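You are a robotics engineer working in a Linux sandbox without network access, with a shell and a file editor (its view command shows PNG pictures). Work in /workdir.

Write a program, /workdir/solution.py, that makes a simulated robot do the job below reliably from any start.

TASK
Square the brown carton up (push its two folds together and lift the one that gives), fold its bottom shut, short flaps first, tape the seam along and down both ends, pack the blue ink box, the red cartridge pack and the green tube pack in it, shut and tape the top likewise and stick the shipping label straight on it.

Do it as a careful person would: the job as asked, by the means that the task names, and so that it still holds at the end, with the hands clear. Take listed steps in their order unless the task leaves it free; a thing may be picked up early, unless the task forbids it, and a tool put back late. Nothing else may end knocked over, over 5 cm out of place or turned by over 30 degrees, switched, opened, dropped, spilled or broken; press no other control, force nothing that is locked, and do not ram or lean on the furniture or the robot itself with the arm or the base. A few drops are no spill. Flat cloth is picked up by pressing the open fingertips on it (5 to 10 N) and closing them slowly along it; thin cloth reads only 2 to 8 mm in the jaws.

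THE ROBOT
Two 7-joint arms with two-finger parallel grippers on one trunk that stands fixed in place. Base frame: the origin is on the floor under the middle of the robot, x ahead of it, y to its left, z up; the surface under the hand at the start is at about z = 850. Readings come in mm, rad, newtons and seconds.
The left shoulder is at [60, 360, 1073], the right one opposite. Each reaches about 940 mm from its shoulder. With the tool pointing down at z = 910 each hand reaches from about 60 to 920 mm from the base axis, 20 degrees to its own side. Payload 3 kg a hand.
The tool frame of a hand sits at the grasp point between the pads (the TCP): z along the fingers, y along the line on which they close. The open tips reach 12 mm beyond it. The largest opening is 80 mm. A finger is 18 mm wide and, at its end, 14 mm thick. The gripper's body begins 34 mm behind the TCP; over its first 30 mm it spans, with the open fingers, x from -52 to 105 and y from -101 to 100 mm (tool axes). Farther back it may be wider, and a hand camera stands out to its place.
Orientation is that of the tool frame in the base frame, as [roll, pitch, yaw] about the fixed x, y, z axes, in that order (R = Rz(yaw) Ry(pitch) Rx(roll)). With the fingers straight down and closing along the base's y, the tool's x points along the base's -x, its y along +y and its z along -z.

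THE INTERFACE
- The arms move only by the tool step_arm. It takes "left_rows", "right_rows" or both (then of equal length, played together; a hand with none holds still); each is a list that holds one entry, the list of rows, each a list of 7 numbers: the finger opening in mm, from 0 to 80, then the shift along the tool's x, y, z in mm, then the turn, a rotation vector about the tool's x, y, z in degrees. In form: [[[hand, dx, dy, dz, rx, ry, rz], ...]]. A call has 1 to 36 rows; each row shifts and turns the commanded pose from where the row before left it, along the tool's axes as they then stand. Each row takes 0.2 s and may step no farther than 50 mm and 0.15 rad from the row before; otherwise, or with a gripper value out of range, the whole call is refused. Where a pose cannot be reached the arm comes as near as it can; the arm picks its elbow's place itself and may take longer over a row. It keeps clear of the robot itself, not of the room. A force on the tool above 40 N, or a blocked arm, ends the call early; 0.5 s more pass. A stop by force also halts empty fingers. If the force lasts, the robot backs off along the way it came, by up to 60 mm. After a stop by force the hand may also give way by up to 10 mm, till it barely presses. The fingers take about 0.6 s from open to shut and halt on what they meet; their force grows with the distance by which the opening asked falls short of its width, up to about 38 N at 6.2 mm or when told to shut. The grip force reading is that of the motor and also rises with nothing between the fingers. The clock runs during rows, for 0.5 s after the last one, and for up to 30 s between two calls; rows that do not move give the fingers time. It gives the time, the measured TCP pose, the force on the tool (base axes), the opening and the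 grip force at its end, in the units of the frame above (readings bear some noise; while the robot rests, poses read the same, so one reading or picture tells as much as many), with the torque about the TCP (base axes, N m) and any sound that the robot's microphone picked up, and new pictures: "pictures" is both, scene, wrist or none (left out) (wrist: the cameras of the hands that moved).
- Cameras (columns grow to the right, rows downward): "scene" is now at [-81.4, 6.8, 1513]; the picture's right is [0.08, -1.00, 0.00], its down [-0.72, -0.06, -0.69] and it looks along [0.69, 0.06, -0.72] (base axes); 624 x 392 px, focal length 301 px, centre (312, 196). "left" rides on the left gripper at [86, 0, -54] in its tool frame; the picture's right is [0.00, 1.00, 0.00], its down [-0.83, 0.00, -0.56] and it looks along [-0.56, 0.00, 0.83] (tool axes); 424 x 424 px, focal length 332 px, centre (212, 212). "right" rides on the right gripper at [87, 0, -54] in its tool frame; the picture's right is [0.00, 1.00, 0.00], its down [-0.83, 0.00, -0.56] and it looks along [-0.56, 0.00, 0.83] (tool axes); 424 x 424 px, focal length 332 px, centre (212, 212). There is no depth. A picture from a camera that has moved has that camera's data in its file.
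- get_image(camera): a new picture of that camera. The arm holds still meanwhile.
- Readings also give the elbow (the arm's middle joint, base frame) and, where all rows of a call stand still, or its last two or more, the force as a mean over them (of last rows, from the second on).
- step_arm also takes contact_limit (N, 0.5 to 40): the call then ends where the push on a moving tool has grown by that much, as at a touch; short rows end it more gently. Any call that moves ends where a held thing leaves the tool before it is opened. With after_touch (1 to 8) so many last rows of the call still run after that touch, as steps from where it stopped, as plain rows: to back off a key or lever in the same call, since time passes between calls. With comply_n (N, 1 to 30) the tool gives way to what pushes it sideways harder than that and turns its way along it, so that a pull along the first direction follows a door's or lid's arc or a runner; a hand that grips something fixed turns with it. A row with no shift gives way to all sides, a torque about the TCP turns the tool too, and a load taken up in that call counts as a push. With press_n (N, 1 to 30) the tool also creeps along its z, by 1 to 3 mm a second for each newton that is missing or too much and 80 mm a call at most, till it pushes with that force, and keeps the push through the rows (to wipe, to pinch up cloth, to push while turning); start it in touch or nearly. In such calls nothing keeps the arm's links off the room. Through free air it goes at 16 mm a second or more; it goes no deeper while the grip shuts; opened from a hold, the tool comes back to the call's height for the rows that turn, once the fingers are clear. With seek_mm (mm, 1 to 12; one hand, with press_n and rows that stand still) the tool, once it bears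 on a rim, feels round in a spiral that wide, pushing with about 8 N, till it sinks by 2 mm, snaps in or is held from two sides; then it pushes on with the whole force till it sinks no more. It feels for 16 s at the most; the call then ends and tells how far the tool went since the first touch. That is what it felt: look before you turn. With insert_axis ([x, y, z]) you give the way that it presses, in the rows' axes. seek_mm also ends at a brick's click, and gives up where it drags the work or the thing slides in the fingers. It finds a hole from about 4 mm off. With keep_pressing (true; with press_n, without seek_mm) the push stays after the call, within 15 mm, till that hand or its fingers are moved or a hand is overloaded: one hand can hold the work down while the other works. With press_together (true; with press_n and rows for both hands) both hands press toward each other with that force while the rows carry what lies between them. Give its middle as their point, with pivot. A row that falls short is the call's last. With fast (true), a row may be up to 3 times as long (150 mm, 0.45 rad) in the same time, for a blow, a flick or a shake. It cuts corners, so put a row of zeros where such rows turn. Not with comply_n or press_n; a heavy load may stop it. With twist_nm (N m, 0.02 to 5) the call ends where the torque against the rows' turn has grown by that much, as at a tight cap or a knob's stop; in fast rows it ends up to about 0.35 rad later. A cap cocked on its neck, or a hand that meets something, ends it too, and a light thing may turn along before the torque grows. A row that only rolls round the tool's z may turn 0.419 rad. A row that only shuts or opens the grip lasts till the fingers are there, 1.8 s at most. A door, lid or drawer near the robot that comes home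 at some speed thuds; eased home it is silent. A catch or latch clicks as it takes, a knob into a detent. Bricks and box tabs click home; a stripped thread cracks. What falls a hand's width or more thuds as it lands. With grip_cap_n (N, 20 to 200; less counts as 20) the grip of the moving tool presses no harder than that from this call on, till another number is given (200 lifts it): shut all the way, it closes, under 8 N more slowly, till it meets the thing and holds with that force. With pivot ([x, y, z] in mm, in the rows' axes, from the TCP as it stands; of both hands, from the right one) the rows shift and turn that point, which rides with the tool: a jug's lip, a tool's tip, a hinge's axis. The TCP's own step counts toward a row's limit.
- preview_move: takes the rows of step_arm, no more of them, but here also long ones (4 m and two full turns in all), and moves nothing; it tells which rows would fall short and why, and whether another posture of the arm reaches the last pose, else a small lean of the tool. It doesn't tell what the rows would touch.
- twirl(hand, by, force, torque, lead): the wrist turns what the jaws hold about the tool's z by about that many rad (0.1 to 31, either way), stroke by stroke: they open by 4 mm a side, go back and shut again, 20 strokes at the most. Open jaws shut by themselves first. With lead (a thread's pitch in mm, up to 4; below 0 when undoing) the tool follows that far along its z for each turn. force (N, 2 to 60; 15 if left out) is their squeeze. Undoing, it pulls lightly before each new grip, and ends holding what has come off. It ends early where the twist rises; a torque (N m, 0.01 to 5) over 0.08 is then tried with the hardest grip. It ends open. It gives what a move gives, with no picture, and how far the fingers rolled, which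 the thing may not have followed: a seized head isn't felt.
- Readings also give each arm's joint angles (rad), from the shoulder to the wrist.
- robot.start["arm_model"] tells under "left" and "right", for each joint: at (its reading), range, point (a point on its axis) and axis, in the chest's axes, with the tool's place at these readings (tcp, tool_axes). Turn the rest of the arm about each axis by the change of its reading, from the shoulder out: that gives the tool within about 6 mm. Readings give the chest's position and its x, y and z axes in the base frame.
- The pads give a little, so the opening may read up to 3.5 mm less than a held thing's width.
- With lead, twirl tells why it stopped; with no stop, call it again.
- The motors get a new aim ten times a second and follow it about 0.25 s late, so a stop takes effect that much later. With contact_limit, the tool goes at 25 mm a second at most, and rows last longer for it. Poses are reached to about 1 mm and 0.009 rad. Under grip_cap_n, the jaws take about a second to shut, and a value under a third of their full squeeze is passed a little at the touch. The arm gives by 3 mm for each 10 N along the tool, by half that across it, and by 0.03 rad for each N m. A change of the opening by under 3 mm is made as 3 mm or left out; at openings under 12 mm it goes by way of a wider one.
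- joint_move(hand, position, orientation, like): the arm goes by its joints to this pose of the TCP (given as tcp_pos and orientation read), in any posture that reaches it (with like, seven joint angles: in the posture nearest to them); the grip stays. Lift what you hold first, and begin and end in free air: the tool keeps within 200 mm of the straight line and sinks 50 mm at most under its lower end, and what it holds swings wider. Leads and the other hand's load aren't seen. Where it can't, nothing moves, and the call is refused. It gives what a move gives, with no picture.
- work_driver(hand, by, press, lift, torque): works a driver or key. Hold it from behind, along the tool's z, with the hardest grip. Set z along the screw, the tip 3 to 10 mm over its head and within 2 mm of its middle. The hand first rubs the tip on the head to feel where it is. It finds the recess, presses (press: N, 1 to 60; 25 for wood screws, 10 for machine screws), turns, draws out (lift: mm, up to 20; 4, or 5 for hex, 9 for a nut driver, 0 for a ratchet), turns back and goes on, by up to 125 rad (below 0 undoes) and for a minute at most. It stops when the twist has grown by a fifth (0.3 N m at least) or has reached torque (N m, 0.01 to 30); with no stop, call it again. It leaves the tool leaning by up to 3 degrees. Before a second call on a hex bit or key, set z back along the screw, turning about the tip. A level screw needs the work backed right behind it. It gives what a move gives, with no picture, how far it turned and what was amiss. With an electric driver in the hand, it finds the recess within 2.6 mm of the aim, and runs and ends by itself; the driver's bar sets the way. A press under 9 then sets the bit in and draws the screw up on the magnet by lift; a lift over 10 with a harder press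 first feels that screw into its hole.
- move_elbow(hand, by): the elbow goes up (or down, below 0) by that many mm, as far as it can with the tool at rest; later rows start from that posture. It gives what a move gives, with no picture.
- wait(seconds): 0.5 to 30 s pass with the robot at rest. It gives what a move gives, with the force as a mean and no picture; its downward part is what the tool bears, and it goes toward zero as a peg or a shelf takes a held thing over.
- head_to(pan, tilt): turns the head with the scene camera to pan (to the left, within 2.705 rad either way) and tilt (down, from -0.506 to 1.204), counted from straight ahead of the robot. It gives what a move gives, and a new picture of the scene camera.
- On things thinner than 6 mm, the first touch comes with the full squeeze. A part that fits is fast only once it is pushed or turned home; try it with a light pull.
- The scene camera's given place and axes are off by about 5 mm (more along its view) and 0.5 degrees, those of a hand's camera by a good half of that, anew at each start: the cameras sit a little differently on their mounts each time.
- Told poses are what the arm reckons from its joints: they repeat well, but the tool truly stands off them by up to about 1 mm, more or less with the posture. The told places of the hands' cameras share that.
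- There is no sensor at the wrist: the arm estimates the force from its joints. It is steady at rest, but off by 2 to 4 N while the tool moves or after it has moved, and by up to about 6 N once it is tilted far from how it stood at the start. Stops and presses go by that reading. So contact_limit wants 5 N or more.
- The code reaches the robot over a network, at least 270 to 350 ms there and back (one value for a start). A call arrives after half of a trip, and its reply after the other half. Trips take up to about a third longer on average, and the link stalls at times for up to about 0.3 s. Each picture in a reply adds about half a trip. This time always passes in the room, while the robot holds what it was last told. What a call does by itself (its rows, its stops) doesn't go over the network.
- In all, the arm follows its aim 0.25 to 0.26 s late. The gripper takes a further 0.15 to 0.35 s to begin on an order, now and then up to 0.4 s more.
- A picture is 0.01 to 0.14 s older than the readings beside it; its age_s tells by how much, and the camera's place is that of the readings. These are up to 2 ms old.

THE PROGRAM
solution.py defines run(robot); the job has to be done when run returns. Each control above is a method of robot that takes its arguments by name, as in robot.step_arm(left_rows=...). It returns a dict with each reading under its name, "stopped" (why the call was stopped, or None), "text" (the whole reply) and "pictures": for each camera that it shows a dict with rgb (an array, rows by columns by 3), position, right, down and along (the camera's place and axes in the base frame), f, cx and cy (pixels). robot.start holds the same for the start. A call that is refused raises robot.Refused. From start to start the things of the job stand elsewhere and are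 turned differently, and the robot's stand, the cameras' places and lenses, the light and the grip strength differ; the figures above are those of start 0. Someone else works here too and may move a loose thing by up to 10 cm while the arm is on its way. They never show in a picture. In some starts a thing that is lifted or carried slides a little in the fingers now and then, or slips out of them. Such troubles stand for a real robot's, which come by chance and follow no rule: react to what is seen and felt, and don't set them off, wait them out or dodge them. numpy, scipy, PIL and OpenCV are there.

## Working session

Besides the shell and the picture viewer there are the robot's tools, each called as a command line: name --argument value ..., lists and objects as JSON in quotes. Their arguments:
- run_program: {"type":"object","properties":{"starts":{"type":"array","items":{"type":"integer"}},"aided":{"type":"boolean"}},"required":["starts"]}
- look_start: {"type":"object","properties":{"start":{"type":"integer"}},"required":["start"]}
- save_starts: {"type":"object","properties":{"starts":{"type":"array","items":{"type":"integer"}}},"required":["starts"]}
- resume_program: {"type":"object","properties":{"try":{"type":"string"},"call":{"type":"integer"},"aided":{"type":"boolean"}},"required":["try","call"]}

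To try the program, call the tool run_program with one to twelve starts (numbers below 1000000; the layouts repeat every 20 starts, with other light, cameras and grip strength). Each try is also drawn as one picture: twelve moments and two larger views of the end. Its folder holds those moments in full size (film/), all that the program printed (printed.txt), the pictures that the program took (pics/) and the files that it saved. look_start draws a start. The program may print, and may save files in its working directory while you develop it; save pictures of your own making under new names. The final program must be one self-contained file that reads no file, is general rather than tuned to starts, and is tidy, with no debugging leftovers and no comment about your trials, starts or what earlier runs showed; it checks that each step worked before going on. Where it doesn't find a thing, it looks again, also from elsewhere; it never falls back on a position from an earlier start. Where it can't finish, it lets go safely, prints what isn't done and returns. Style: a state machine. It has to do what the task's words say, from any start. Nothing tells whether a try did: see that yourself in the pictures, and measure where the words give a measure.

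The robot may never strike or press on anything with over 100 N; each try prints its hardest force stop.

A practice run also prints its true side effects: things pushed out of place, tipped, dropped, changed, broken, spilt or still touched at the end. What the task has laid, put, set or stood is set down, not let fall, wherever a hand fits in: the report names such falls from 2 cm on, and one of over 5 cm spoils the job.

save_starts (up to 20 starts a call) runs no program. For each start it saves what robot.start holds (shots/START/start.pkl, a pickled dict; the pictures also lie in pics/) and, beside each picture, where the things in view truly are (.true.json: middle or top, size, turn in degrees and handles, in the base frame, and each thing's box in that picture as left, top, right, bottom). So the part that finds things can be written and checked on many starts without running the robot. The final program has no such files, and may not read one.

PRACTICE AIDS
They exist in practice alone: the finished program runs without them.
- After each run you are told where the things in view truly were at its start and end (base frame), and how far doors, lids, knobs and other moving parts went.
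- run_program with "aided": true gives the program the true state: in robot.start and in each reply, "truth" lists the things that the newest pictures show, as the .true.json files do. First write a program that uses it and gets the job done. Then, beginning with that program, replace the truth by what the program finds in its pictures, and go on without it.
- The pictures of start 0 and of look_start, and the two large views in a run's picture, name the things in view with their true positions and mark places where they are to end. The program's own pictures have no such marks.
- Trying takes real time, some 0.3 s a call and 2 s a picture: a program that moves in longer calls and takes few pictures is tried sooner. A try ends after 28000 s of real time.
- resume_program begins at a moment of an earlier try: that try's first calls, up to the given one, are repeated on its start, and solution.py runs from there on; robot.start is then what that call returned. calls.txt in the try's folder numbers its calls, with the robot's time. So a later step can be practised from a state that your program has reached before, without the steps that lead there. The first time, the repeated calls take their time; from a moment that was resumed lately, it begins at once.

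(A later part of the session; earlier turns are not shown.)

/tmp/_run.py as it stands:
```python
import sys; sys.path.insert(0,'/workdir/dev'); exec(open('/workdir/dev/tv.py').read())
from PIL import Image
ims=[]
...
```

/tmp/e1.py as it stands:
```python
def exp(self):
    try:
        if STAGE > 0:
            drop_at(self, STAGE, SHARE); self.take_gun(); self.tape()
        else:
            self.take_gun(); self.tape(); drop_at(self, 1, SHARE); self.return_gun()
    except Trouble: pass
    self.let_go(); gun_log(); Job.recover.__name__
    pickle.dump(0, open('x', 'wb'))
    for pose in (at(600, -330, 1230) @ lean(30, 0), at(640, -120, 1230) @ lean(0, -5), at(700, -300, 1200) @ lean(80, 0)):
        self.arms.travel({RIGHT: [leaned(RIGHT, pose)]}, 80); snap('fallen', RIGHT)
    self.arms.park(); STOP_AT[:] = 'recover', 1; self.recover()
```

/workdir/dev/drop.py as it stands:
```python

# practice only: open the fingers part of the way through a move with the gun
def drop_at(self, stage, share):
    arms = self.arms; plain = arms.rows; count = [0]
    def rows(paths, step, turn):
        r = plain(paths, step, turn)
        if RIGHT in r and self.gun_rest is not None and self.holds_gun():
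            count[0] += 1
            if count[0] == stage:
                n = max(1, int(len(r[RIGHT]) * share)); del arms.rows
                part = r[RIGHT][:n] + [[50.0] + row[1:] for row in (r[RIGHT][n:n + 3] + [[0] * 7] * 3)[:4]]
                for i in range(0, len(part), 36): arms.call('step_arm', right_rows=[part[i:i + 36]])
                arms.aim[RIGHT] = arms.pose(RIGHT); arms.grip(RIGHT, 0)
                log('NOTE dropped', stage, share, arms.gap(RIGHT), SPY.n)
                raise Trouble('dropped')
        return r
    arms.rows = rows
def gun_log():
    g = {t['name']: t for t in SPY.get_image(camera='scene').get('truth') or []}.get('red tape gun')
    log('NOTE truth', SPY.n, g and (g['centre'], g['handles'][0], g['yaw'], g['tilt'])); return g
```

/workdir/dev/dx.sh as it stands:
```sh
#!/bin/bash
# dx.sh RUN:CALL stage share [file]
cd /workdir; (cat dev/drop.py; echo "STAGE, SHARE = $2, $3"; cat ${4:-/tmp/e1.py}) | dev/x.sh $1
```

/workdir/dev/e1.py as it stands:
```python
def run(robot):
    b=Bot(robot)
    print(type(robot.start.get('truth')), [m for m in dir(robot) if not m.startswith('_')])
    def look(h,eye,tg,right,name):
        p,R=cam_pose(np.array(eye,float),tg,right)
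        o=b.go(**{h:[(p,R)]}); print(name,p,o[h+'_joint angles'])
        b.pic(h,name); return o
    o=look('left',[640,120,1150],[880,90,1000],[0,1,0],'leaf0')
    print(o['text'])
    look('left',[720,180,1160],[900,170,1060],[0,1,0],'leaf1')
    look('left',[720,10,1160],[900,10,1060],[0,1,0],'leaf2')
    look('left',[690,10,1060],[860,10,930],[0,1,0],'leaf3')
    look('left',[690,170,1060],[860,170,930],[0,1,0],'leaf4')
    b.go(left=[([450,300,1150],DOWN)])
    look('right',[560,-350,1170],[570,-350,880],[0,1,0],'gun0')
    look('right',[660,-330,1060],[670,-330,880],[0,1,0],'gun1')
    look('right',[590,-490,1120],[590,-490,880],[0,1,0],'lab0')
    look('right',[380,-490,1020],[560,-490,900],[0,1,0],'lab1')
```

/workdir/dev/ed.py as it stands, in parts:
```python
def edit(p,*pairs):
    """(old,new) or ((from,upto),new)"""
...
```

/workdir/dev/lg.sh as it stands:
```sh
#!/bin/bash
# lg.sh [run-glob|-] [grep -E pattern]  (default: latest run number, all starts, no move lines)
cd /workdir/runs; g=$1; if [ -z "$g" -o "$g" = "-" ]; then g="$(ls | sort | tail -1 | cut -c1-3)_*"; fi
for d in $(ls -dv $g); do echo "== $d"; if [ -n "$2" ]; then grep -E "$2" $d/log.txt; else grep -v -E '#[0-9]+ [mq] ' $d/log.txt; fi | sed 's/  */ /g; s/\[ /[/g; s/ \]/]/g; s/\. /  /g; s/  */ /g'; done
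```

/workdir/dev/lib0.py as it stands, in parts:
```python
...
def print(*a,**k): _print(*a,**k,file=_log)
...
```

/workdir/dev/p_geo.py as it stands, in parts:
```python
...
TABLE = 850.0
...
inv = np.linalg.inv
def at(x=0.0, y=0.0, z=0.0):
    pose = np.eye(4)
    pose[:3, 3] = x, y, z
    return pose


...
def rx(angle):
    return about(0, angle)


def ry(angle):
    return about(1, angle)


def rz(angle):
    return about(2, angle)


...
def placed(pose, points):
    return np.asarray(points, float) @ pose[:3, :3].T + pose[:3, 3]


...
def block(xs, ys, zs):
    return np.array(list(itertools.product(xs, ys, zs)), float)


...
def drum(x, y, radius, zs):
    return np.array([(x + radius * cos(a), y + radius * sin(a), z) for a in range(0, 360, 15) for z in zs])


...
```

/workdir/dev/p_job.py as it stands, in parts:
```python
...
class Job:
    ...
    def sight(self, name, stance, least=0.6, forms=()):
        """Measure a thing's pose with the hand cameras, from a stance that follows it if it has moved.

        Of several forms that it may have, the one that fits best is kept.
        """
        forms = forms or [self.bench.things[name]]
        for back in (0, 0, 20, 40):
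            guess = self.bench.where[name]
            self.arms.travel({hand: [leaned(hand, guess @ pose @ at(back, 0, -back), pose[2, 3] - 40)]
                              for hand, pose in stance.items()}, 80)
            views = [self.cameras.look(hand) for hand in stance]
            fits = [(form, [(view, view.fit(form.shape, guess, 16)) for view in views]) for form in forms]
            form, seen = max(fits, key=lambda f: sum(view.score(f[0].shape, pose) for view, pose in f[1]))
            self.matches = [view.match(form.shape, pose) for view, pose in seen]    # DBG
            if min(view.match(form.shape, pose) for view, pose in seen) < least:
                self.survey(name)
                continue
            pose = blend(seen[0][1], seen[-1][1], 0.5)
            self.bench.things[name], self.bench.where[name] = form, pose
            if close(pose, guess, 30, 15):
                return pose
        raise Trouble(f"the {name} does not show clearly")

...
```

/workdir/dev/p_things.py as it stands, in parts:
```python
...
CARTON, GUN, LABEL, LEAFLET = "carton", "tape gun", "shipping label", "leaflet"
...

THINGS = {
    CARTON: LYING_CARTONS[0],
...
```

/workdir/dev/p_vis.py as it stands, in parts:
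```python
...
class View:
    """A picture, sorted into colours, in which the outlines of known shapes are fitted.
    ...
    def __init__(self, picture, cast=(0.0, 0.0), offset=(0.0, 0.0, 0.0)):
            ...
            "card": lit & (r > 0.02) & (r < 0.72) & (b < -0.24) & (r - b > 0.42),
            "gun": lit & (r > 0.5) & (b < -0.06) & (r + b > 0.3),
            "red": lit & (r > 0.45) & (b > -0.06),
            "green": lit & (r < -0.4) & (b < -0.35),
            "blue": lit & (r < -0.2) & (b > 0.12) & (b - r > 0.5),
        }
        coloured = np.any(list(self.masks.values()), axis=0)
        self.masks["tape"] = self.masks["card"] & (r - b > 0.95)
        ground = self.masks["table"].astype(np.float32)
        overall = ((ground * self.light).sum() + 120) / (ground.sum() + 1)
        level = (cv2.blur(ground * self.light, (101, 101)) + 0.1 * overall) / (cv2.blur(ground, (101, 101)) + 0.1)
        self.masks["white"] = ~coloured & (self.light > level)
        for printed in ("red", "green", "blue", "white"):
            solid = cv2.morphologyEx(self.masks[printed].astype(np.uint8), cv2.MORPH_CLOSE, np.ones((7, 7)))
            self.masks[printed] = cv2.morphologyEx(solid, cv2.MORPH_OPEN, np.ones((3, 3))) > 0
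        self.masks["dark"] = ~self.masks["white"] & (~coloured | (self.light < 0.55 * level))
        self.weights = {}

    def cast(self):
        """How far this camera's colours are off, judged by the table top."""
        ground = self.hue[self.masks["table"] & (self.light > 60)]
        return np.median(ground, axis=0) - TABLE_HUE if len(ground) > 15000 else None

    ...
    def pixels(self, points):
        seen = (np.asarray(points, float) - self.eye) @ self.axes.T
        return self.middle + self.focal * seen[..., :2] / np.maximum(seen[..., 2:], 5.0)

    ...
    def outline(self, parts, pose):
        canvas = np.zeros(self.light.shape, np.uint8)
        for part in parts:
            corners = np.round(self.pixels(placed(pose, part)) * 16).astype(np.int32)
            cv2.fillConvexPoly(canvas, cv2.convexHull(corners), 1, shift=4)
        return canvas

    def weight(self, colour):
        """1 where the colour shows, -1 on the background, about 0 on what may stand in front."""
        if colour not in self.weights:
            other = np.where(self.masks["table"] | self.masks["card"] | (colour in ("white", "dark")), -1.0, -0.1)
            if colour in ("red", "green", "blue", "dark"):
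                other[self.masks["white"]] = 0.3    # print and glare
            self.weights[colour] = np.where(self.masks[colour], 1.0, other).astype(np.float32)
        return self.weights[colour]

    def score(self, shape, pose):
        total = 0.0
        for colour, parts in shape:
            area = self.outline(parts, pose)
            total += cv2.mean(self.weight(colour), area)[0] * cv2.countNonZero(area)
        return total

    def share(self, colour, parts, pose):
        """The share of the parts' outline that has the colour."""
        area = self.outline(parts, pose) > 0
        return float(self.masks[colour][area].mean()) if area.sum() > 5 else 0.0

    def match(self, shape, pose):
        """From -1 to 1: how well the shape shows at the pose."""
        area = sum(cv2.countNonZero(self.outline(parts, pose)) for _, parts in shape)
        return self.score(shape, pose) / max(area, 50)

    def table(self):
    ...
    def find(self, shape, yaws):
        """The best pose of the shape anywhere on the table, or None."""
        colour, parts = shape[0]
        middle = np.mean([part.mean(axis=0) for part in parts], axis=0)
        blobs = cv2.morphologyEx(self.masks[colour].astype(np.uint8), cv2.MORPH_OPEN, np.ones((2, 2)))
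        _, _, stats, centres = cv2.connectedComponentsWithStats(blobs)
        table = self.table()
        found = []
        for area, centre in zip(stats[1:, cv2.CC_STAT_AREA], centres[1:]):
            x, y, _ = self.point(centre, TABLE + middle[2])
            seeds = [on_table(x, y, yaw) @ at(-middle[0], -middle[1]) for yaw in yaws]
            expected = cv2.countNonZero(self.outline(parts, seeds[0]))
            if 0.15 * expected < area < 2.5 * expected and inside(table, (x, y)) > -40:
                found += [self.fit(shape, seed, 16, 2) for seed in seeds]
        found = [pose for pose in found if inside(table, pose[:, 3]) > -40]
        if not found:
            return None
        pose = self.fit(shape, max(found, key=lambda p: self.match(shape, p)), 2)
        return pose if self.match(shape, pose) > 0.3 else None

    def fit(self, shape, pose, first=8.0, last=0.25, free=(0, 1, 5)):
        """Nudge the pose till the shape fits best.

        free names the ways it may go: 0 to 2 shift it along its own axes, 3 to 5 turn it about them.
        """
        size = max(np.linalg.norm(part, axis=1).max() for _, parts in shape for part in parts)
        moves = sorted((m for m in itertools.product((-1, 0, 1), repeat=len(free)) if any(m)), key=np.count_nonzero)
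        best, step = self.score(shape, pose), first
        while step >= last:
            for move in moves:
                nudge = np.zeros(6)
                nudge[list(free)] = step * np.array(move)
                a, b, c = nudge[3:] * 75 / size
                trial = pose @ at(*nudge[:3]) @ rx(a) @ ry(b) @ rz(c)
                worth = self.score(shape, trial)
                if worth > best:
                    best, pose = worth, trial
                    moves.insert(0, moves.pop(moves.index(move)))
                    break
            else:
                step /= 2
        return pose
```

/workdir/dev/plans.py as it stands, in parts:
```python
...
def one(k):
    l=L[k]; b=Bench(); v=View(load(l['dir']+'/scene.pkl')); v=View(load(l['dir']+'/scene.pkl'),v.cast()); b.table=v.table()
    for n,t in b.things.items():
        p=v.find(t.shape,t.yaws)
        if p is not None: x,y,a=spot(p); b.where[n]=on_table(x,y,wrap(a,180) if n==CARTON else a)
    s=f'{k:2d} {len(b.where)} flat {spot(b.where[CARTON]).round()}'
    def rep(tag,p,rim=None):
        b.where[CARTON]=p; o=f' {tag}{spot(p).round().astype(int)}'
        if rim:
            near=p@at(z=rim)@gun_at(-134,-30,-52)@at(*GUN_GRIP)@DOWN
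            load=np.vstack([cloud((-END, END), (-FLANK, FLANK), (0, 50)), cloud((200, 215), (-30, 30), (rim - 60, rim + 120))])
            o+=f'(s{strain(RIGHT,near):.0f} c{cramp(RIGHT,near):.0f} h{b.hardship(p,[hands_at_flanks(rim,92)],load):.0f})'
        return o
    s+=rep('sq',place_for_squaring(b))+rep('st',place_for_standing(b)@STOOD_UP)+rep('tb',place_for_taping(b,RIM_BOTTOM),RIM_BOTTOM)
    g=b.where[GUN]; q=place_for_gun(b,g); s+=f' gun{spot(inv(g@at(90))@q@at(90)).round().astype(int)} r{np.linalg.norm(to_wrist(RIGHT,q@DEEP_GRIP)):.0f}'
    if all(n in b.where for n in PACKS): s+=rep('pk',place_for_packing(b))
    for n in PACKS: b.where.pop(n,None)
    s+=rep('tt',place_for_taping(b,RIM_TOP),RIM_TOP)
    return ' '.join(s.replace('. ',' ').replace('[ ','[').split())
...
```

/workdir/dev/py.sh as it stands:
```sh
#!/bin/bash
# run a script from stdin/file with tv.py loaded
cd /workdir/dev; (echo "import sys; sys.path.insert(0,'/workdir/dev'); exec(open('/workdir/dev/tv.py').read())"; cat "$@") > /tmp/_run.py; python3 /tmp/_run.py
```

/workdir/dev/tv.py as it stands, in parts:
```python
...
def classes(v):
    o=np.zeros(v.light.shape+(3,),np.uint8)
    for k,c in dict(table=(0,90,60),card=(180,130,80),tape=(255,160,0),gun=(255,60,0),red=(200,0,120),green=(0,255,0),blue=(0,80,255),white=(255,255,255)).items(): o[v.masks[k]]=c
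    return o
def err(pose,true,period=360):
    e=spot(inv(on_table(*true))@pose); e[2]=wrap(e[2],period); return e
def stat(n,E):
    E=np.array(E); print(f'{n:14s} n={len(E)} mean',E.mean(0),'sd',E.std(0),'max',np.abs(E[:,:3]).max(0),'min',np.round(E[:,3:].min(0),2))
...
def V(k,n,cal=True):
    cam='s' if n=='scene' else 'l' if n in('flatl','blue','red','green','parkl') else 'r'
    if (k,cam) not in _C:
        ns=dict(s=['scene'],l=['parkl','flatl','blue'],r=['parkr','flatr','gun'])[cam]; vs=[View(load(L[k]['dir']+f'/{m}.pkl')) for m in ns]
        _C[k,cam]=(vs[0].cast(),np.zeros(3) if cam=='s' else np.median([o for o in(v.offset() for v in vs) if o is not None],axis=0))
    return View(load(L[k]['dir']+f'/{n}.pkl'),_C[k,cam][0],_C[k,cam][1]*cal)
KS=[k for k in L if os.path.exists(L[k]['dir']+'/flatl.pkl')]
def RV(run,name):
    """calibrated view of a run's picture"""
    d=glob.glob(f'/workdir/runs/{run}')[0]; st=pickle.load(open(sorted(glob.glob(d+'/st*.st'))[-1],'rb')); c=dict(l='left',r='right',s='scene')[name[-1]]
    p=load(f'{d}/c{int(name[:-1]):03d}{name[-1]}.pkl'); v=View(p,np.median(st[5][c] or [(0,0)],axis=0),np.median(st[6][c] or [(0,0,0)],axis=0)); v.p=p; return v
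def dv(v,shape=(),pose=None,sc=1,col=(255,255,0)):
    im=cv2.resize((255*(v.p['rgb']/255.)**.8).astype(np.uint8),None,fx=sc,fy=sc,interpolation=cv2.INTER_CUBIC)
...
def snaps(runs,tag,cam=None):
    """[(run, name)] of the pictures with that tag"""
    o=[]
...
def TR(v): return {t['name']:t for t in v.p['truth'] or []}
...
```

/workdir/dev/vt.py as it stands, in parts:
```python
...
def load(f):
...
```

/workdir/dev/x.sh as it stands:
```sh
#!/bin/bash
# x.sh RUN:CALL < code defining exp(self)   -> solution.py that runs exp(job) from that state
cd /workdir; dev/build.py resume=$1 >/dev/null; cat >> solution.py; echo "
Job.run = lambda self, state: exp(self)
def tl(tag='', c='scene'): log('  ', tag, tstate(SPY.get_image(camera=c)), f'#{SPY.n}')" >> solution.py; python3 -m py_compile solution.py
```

resume_program --try "065_start57" --call 58 --aided true

```text
start 57: the program ran to its end; ended at 226 s after 36 calls; force stops 0; side effects: none; picture: runs/069_start57/film.png
truly, at the start (base frame, mm): blue ink box middle [341.0, 212.0, 872.0], turned -86.0 degrees; brown carton inside top [350.0, 18.0, 928.0], turned -100.0 degrees; red cartridge pack middle [438.0, 224.0, 867.0], turned -15.0 degrees; green tube pack middle [584.0, 219.0, 863.0], turned -6.0 degrees; shipping label middle [556.0, -546.0, 925.0], turned -91.0 degrees; carton leaflet middle [818.0, -46.0, 983.0], turned -90.0 degrees; red tape gun middle [582.0, -391.0, 879.0], turned 4.0 degrees; brown carton back top flap middle [461.0, -154.0, 861.0], turned to 0.0 degrees (shut 90.0, open 0.0); brown carton left top flap middle [489.0, 30.0, 858.0], turned to 0.0 degrees (shut 90.0, open 0.0); brown carton left wall middle [403.0, 44.0, 858.0], turned to 2.0 degrees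 (shut 90.0, open 0.0); brown carton back wall middle [371.0, -138.0, 861.0], turned to 178.0 degrees (shut 90.0, open 0.0)
truly, at the end (base frame, mm): blue ink box middle [341.0, 212.0, 872.0], turned -86.0 degrees; brown carton inside top [533.0, 30.0, 1026.0], turned 172.0 degrees; red cartridge pack middle [438.0, 224.0, 867.0], turned -15.0 degrees; green tube pack middle [584.0, 219.0, 863.0], turned -6.0 degrees; shipping label middle [556.0, -546.0, 925.0], turned -91.0 degrees; label feeder middle [582.0, -547.0, 887.0], turned -91.0 degrees; brown carton front bottom flap middle [540.0, 76.0, 1056.0], turned to 51.3 degrees (shut 90.0, open 0.0); brown carton right bottom flap middle [460.0, 40.0, 1030.0], turned to 87.2 degrees (shut 90.0, open 0.0); brown carton right wall middle [422.0, 45.0, 979.0], turned to 89.7 degrees (shut 90.0, open 0.0)
truly, parts that move: brown carton back top flap turns from 90 (shut) to 0 (open) degrees: 0 at the start, -0.2 to 1.4 on the way, -0.2 at the end; brown carton left top flap turns from 90 (shut) to 0 (open) degrees: 0 at the start, 0 to 3.7 on the way, 3.7 at the end; brown carton left wall turns from 90 (shut) to 0 (open) degrees: 2 at the start, 2 to 126.6 on the way, 89.7 at the end; brown carton back wall turns from 90 (shut) to 0 (open) degrees: 178 at the start, 53.4 to 178 on the way, 90.3 at the end; brown carton left bottom flap turns from 90 (shut) to 0 (open) degrees: 0 at the start, 0 to 89.8 on the way, 87.2 at the end; brown carton back bottom flap turns from 90 (shut) to 0 (open) degrees: 0 at the start, 0 to 90.1 on the way, 51.6 at the end; brown carton front bottom flap turns from 90 (shut) to 0 (open) degrees: 0 at the start, 0 to 90.1 on the way, 51.3 at the end; brown carton right bottom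 flap turns from 90 (shut) to 0 (open) degrees: 89.7 at the start, 87.2 to 89.7 on the way, 87.2 at the end
```

```bash
cd /workdir && dev/lg.sh - 'NOTE (drop|truth)|Error|File'; dev/dx.sh 065_start43:56 0 0.15
```

```text
== 069_start57
NOTE dropped 4 0.5 0.0 81
NOTE truth 87 None
```

resume_program --try "065_start43" --call 56 --aided true

```text
start 43: the program ran to its end; ended at 304 s after 67 calls; force stops 0; side effects: none; picture: runs/070_start43/film.png
truly, at the start (base frame, mm): brown carton middle [550.0, 25.0, 852.0], turned -90.0 degrees; blue ink box middle [702.0, 375.0, 872.0], turned -84.0 degrees; brown carton inside top [503.0, 25.0, 928.0], turned -90.0 degrees; red cartridge pack middle [567.0, 374.0, 867.0], turned -171.0 degrees; green tube pack middle [716.0, 210.0, 863.0], turned -144.0 degrees; shipping label middle [575.0, -490.0, 925.0], turned -90.0 degrees; brown carton back top flap middle [641.0, -125.0, 861.0], turned to 0.0 degrees (shut 90.0, open 0.0); brown carton back wall middle [550.0, -125.0, 861.0], turned to 178.0 degrees (shut 90.0, open 0.0); red tape gun middle [569.0, -351.0, 879.0], turned 10.0 degrees; brown carton back bottom flap middle [459.0, -125.0, 861.0], turned to 0.0 degrees (shut 90.0, open 0.0); brown carton front top flap middle [641.0, 25.0, 852.0], turned to 0.0 degrees (shut 90.0, open 0.0); brown carton left top flap middle [637.0, 60.0, 858.0], turned to 0.0 degrees (shut 90.0, open 0.0); brown carton left wall middle [550.0, 60.0, 858.0], turned to 2.0 degrees (shut 90.0, open 0.0); brown carton left bottom flap middle [463.0, 60.0, 858.0], turned to 0.0 degrees (shut 90.0, open 0.0); carton leaflet middle [919.0, -20.0, 983.0], turned -90.0 degrees; brown carton front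 bottom flap middle [459.0, 25.0, 852.0], turned to 0.0 degrees (shut 90.0, open 0.0)
truly, at the end (base frame, mm): brown carton middle [582.0, 153.0, 979.0], turned 171.0 degrees; blue ink box middle [702.0, 375.0, 872.0], turned -84.0 degrees; brown carton inside top [571.0, 77.0, 1026.0], turned 171.0 degrees; red cartridge pack middle [567.0, 374.0, 867.0], turned -171.0 degrees; green tube pack middle [716.0, 210.0, 863.0], turned -144.0 degrees; shipping label middle [575.0, -490.0, 925.0], turned -90.0 degrees; label feeder middle [601.0, -490.0, 887.0], turned -90.0 degrees; brown carton front bottom flap middle [577.0, 115.0, 1032.0], turned to 90.1 degrees (shut 90.0, open 0.0); brown carton right bottom flap middle [497.0, 87.0, 1028.0], turned to 89.8 degrees (shut 90.0, open 0.0); brown carton right wall middle [459.0, 93.0, 979.0], turned to 89.1 degrees (shut 90.0, open 0.0); red tape gun middle [553.0, -149.0, 923.0], turned -105.0 degrees; brown carton front top flap middle [582.0, 151.0, 888.0], turned to 1.7 degrees (shut 90.0, open 0.0); brown carton back bottom flap middle [563.0, 39.0, 1032.0], turned to 90.0 degrees (shut 90.0, open 0.0)
truly, parts that move: brown carton back top flap turns from 90 (shut) to 0 (open) degrees: 0 at the start, -1.3 to 1.3 on the way, -1.3 at the end; brown carton back wall turns from 90 (shut) to 0 (open) degrees: 178 at the start, 52.9 to 178 on the way, 90.9 at the end; brown carton back bottom flap turns from 90 (shut) to 0 (open) degrees: 0 at the start, 0 to 90.3 on the way, 90 at the end; brown carton front top flap turns from 90 (shut) to 0 (open) degrees: 0 at the start, -0.3 to 1.7 on the way, 1.7 at the end; brown carton left top flap turns from 90 (shut) to 0 (open) degrees: 0 at the start, 0 to 0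 on the way, 0 at the end; brown carton left wall turns from 90 (shut) to 0 (open) degrees: 2 at the start, 2 to 127.1 on the way, 89.1 at the end; brown carton left bottom flap turns from 90 (shut) to 0 (open) degrees: 0 at the start, 0 to 90 on the way, 89.8 at the end; brown carton front bottom flap turns from 90 (shut) to 0 (open) degrees: 0 at the start, 0 to 90.2 on the way, 90.1 at the end
```

```bash
cd /workdir && dev/lg.sh - 'NOTE (drop|truth)|Error|File'; cat > /tmp/g2.py <<'E'
from PIL import Image
ims=[]
for d in sorted(glob.glob('/workdir/runs/*'))[-4:]:
    r=os.path.basename(d); S=snaps(r,'fallen')
    a=dv(RV(r,f'{int(S[0][1][:-1])-2}s'))
    ims.append(np.hstack([cv2.resize(a[30:330,150:560],(580,424))]+[dv(RV(*s)) for s in S]))
Image.fromarray(np.vstack(ims)).resize((1204,1102)).save('/tmp/m.png')
E
dev/py.sh /tmp/g2.py
```

```text
== 070_start43
NOTE dropped 1 0.15 0.0 110
NOTE truth 116 ([553.0, -149.0, 923.0], [575.0, -67.0, 965.0], -105.0, 90)
```

View /tmp/m.png

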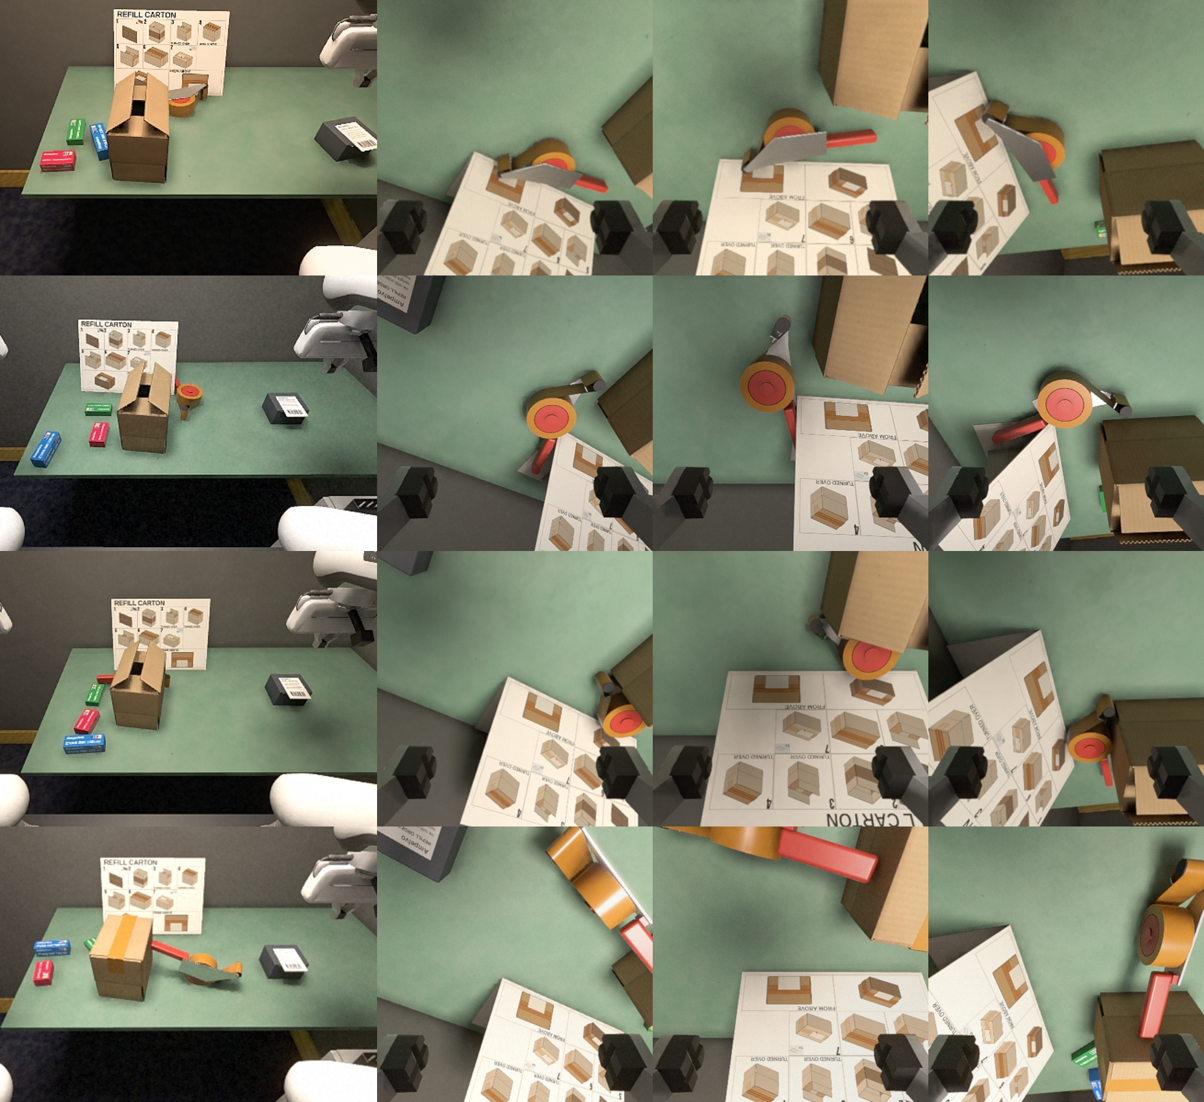

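```bash
cd /workdir
python3 - <<'E'
import sys; sys.path.insert(0,'/workdir/dev'); from ed import edit
s=open('/workdir/dev/p_vis.py').read()
i=s.index('    def fit(self, shape')
s=s[:i]+'''
def fit(views, shape, pose, first=16.0, last=0.25, free=(0, 1, 5)):
    """Nudge the pose till the shape fits the views best.

    free names the ways it may go: 0 to 2 shift it along its own axes, 3 to 5 turn it about them.
    """
    size = max(np.linalg.norm(part, axis=1).max() for _, parts in shape for part in parts)
    moves = sorted(itertools.product((-1, 0, 1), repeat=len(free)), key=np.count_nonzero)[1:73]
    best, step = sum(view.score(shape, pose) for view in views), first
    while step >= last:
        for move in moves:
            nudge = np.zeros(6)
            nudge[list(free)] = step * np.array(move)
            a, b, c = nudge[3:] * 75 / size
            trial = pose @ at(*nudge[:3]) @ rx(a) @ ry(b) @ rz(c)
            worth = sum(view.score(shape, trial) for view in views)
            if worth > best:
                best, pose = worth, trial
                moves.insert(0, moves.pop(moves.index(move)))
                break
        else:
            step /= 2
    return pose


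def find_tumbled(views, shape):
    """The pose of a shape in any attitude, from several views, or None; its first layer lies about its origin."""
    def hits(colour, points):
        return sum(view.nearby(colour, points) for view in views)

    origins = block(range(250, 1050, 15), range(-650, 400, 15), TABLE + np.arange(30, 230, 20))
    origins = origins[np.argsort(-hits(shape[0][0], origins))[:400]]
    seeds = []
    for yaw, pitch, roll in itertools.product(range(0, 360, 15), (-20, 0, 20, 40, 60), range(0, 360, 45)):
        turn = rz(yaw) @ ry(pitch) @ rx(roll)
        worth = sum(hits(colour, origins[:, None] + placed(turn, (3 * part + part.mean(axis=0)) / 4)).mean(axis=1)
                    for colour, parts in shape for part in parts)
        seeds.append((worth.max(), at(*origins[worth.argmax()]) @ turn))
    seeds.sort(key=lambda seed: -seed[0])
    found = [fit(views, shape, seed, 8, 2, range(6)) for _, seed in seeds[:6]]
    pose = max(found, key=lambda p: sum(view.score(shape, p) for view in views))
    return pose if sum(view.match(shape, pose) > 0.3 for view in views) > 1 else None


'''
open('/workdir/dev/p_vis.py','w').write(s)
edit('p_vis.py',('found += [self.fit(shape, seed, 16, 2) for','found += [fit([self], shape, seed, 16, 2) for'),('pose = self.fit(shape, max(','pose = fit([self], shape, max('),
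('''        ground = self.masks["table"].astype(np.float32)
''','''        self.masks["roll"] = self.masks["tape"] | self.masks["gun"]
        ground = self.masks["table"].astype(np.float32)
'''),
('''        self.weights = {}
''','''        self.weights, self.blurs = {}, {}
'''),
('''    def match(self''','''    def nearby(self, colour, points):
        """How much of the colour shows round each of the points."""
        if colour not in self.blurs:
            self.blurs[colour] = np.pad(cv2.blur(self.masks[colour].astype(np.float32), (9, 9)), 1)
        columns, rows = np.moveaxis(self.pixels(points) + 1.5, -1, 0).astype(int)
        return self.blurs[colour][rows.clip(0, self.light.shape[0] + 1), columns.clip(0, self.light.shape[1] + 1)]

    def match(self'''))
edit('p_job.py',('view.fit(form.shape, guess, 16)','fit([view], form.shape, guess)'))
edit('p_things.py',('''THINGS = {''','''# The gun from any side, about the middle of its roll.
GUN_ROLL = at(126, 25, 29)
TUMBLED_GUN = [("roll", [drum(0, 0, 54, (-24, 24)), placed(at(14, -52) @ rz(-10), block((0, 95), (0, 2), (-24, 24)))]),
               ("gun", [block((-186, -62), (-36, -14), (-16, 16))])]

THINGS = {'''))
E
cat > /tmp/g4.py <<'E'
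from PIL import Image
ims=[]
for d in sorted(glob.glob('/workdir/runs/*'))[-4:]:
    r=os.path.basename(d); S=snaps(r,'fallen')
    vs=[RV(r,f'{int(S[0][1][:-1])-2}s')]+[RV(*s) for s in S]
    t=time.time(); p=find_tumbled(vs,TUMBLED_GUN); t=time.time()-t
    if p is None: print(r,None,t); p=np.eye(4)
    g=p@inv(GUN_ROLL); T=[TR(v).get('red tape gun') for v in vs]; T=[x for x in T if x]
    print(r,round(t,1),placed(g,(0,0,29)),g[:3,0],g[:3,2],[round(v.match(TUMBLED_GUN,p),2) for v in vs],T and (T[0]['handles'][0],T[0]['yaw'],T[0]['tilt']))
    o=[dv(v,TUMBLED_GUN,p,col=(0,0,255)) for v in vs]
    ims.append(np.hstack(o[1:]+[classes(vs[3])]))
Image.fromarray(np.vstack(ims)).resize((1100,1100)).save('/tmp/m.png')
E
dev/py.sh /tmp/g4.py
```

```text
067_start48 6.9 [803.1  11.1 860.9] [ 0.1 -1.  -0. ] [-0.2 -0.  -1. ] [-0.07, 0.39, 0.3, 0.29] ([800.0, 13.0, 871.0], -84.0, 176)
068_start59 7.0 [ 705.  -179.4  938.9] [ 0.6  0.5 -0.7] [-0.7  0.7 -0. ] [-0.11, 0.86, 0.33, 0.46] ([845.0, -107.0, 881.0], -166.0, 3)
069_start57 6.9 [687.2   8.2 957.6] [ 0.4  0.5 -0.8] [-0.8  0.7  0.1] [-0.84, 0.44, 0.52, 0.37] ([666.0, 162.0, 879.0], -86.0, 0)
070_start43 6.8 [572.7 -74.3 962.5] [-0.2 -0.9 -0.3] [ 1.  -0.2 -0.1] [-0.33, 0.48, 0.71, 0.37] ([575.0, -67.0, 965.0], -105.0, 90)
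```

```bash
cd /workdir && python3 - <<'E'
import sys; sys.path.insert(0,'/workdir/dev'); from ed import edit
s=open('/workdir/dev/p_vis.py').read()
i=s.index('def find_tumbled')
s=s[:i]+'''def find_tumbled(views, shape, floors):
    """The pose of a shape that lies in any attitude at one of the given levels, or None."""
    def hits(colour, points):
        return sum(view.nearby(colour, points) for view in views)

    @functools.cache
    def likely_middles(height):
        middles = block(range(250, 1050, 12), range(-650, 400, 12), (height,))
        return middles[np.argsort(-sum(hits(colour, middles) for colour, _ in shape))[:60]]

    corners = np.vstack([part for _, parts in shape for part in parts])
    seeds = []
    for floor, yaw, pitch, roll in itertools.product(floors, range(0, 360, 15), range(-20, 61, 20), range(0, 360, 45)):
        turn = rz(yaw) @ ry(pitch) @ rx(roll)
        middles = likely_middles(round(floor - placed(turn, corners)[:, 2].min(), -1))
        worth = sum(hits(colour, middles[:, None] + placed(turn, 0.8 * part[::len(part) // 8 | 1] + 0.2 * part.mean(axis=0)))
                    .mean(axis=1) for colour, parts in shape for part in parts)
        seeds.append((worth.max(), at(*middles[worth.argmax()]) @ turn))
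    seeds.sort(key=lambda seed: -seed[0])
    seeds = sorted((seed for _, seed in seeds[:200]), key=lambda seed: -sum(view.score(shape, seed) for view in views))
    pose = max((fit(views, shape, seed, 8, 1, range(6)) for seed in seeds[:4]),
               key=lambda found: sum(view.score(shape, found) for view in views))
    return pose if sum(view.match(shape, pose) > 0.15 for view in views) > 1 else None


'''
open('/workdir/dev/p_vis.py','w').write(s)
edit('p_vis.py',('''        self.masks["roll"] = self.masks["tape"] | self.masks["gun"]
''',''))
edit('p_things.py',('[("roll", [drum','[("tape", [drum'),('(-16, 16))])]','(-16, 16)), drum(0, 0, 38, (-24, 26))])]'))
E
sed -i 's/find_tumbled(vs,TUMBLED_GUN)/find_tumbled(vs[1:],TUMBLED_GUN,(TABLE,TABLE+182))/' /tmp/g4.py; dev/py.sh /tmp/g4.py
```

```text
067_start48 3.1 [803.4  11.8 866.2] [ 0.1 -1.   0.1] [ 0.6 -0.  -0.8] [-0.19, 0.15, 0.23, 0.12] ([800.0, 13.0, 871.0], -84.0, 176)
068_start59 2.6 [841.4 -96.5 869.4] [-0.9 -0.4  0.3] [ 0.5 -0.6  0.7] [0.04, 0.3, 0.27, 0.1] ([845.0, -107.0, 881.0], -166.0, 3)
069_start57 None 2.570120096206665
069_start57 2.6 [-126.  -25.    0.] [1. 0. 0.] [0. 0. 1.] [-0.03, 0.0, 0.0, -1.0] ([666.0, 162.0, 879.0], -86.0, 0)
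070_start43 3.0 [572.7 -74.2 960.1] [-0.3 -0.9 -0.3] [ 1.  -0.2 -0.2] [-0.58, 0.13, 0.36, 0.15] ([575.0, -67.0, 965.0], -105.0, 90)
```

View /tmp/m.png

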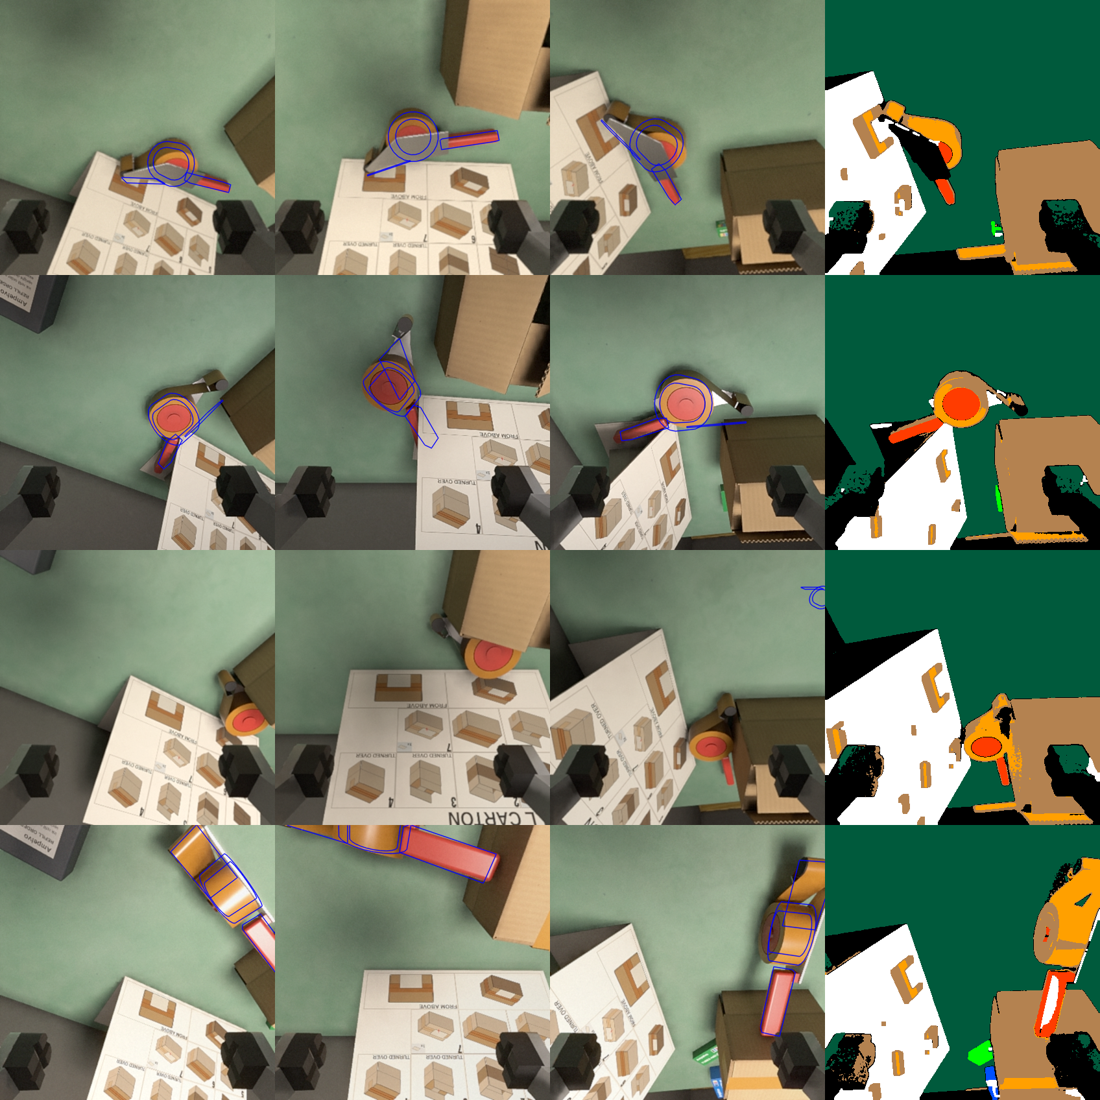

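```bash
cd /workdir && cp dev/p_vis.py /tmp/p_vis_before.py && python3 - <<'E'
import sys; sys.path.insert(0,'/workdir/dev'); from ed import edit
edit('p_vis.py',(('    def score(self','    def share('),'''    def areas(self, shape, pose):
        """Each layer's colour, and where it shows past the nearer layers."""
        hidden = 0
        for colour, parts in sorted(shape, key=lambda layer: np.linalg.norm(placed(pose, layer[1][0].mean(axis=0)) - self.eye)):
            area = self.outline(parts, pose)
            yield colour, cv2.subtract(area, hidden)
            hidden = hidden | area

    def score(self, shape, pose):
        return sum(cv2.mean(self.weight(colour), area)[0] * cv2.countNonZero(area) for colour, area in self.areas(shape, pose))

'''),('''        area = sum(cv2.countNonZero(self.outline(parts, pose)) for _, parts in shape)
        return self.score(shape, pose) / max(area, 50)
''','''        return self.score(shape, pose) / max(50, sum(cv2.countNonZero(area) for _, area in self.areas(shape, pose)))
'''),('''            self.weights[colour] = np.where''','''            if colour == "tape":
                other[self.masks["card"]] = 0.2
            self.weights[colour] = np.where'''),
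(('def find_tumbled','    seeds.sort(key=lambda seed: -seed[0])'),'''def find_tumbled(views, shape, floors):
    """The pose of a shape that lies in any attitude at one of the given levels, or None.

    The search goes by the shape's first two layers; the first lies round its origin.
    """
    def hits(colour, points):
        return sum(view.nearby(colour, points) for view in views)

    @functools.cache
    def likely_origins(height):
        origins = block(range(250, 1050, 12), range(-650, 400, 12), (height,))
        return origins[np.argsort(-sum(hits(colour, origins) for colour, _ in shape[:2]))[:60]]

    corners = np.vstack([part for _, parts in shape for part in parts])
    seeds = []
    for floor, yaw, pitch, roll in itertools.product(floors, range(0, 360, 15), range(-20, 61, 20), range(0, 360, 45)):
        turn = rz(yaw) @ ry(pitch) @ rx(roll)
        origins = likely_origins(round(floor - placed(turn, corners)[:, 2].min(), -1))
        worth = sum(hits(colour, origins[:, None] + placed(turn, 0.8 * parts[0] + 0.2 * parts[0].mean(axis=0))).mean(axis=1)
                    for colour, parts in shape[:2])
        seeds.append((worth.max(), at(*origins[worth.argmax()]) @ turn))
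'''))
edit('p_things.py',(('TUMBLED_GUN =','THINGS = {'),'''TUMBLED_GUN = [("tape", [drum(0, 0, 54, (-24, 24)), placed(at(41, 35) @ rz(-48), block((0, 115), (-2, 0), (-24, 24)))]),
               ("gun", [block((-186, -62), (-36, -14), (-16, 16))]),
               ("gun", [drum(0, 0, 38, (27,))]), ("gun", [drum(0, 0, 38, (-25,))]),
               ("dark", [block((-66, 66), (-39, 12), (-27,)), drum(109, -58, 12, (-29, 27))])]

'''))
E
dev/py.sh /tmp/g4.py
```

```text
067_start48 7.1 [798.6   7.1 867.5] [ 0.1 -1.   0.1] [ 0.1 -0.1 -1. ] [0.01, 0.5, 0.44, 0.51] ([800.0, 13.0, 871.0], -84.0, 176)
068_start59 6.8 [ 844.4 -108.9  878.9] [-1.  -0.2 -0. ] [ 0.  -0.1  1. ] [0.26, 0.58, 0.58, 0.45] ([845.0, -107.0, 881.0], -166.0, 3)
069_start57 9.2 [668.8 160.7 870.5] [ 0.  -1.   0.1] [0.  0.1 1. ] [-0.17, 0.51, 0.22, 0.65] ([666.0, 162.0, 879.0], -86.0, 0)
070_start43 8.0 [573.6 -73.3 964. ] [-0.2 -0.9 -0.3] [ 1.  -0.3 -0. ] [-0.22, 0.45, 0.82, 0.42] ([575.0, -67.0, 965.0], -105.0, 90)
```

```bash
cd /workdir && cat > /tmp/g5.py <<'E'
E=[];F=[];t=time.time()
for k in L:
    v=View(load(L[k]['dir']+'/scene.pkl')); v=View(load(L[k]['dir']+'/scene.pkl'),v.cast()); th=THINGS[LABEL]
    tr=np.array(L[k]['label'],float)
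    p=v.find(th.shape,th.yaws)
    if p is None: print('none',k); continue
    E.append(np.r_[err(p,tr),v.match(th.shape,p)])
    if k in KS:
        v=V(k,'label'); q=fit([v],th.shape,p); F.append(np.r_[err(q,tr),v.match(th.shape,q)])
stat('scene',E); stat('hand',F); print(time.time()-t)
E
dev/py.sh /tmp/g5.py; cp dev/p_vis.py /tmp/p_vis_new.py; cp /tmp/p_vis_before.py dev/p_vis.py; dev/py.sh /tmp/g5.py; cp /tmp/p_vis_new.py dev/p_vis.py
```

```text
scene          n=20 mean [ 0.1  1.9 -0.1  0.9] sd [6.7 7.5 0.8 0. ] max [14.8 15.5  1.7] min [0.8]
hand           n=15 mean [-1.   0.2 -0.   1. ] sd [0.9 0.8 0.4 0. ] max [2.5 1.9 1.3] min [0.9]
57.17963624000549
scene          n=20 mean [ 0.1  1.8 -0.4  0.7] sd [7.  7.5 0.9 0. ] max [15.3 15.6  2.8] min [0.7]
hand           n=15 mean [-0.9  0.2 -0.1  0.7] sd [1.  0.8 0.4 0. ] max [2.5 2.  1. ] min [0.7]
25.105599880218506
```

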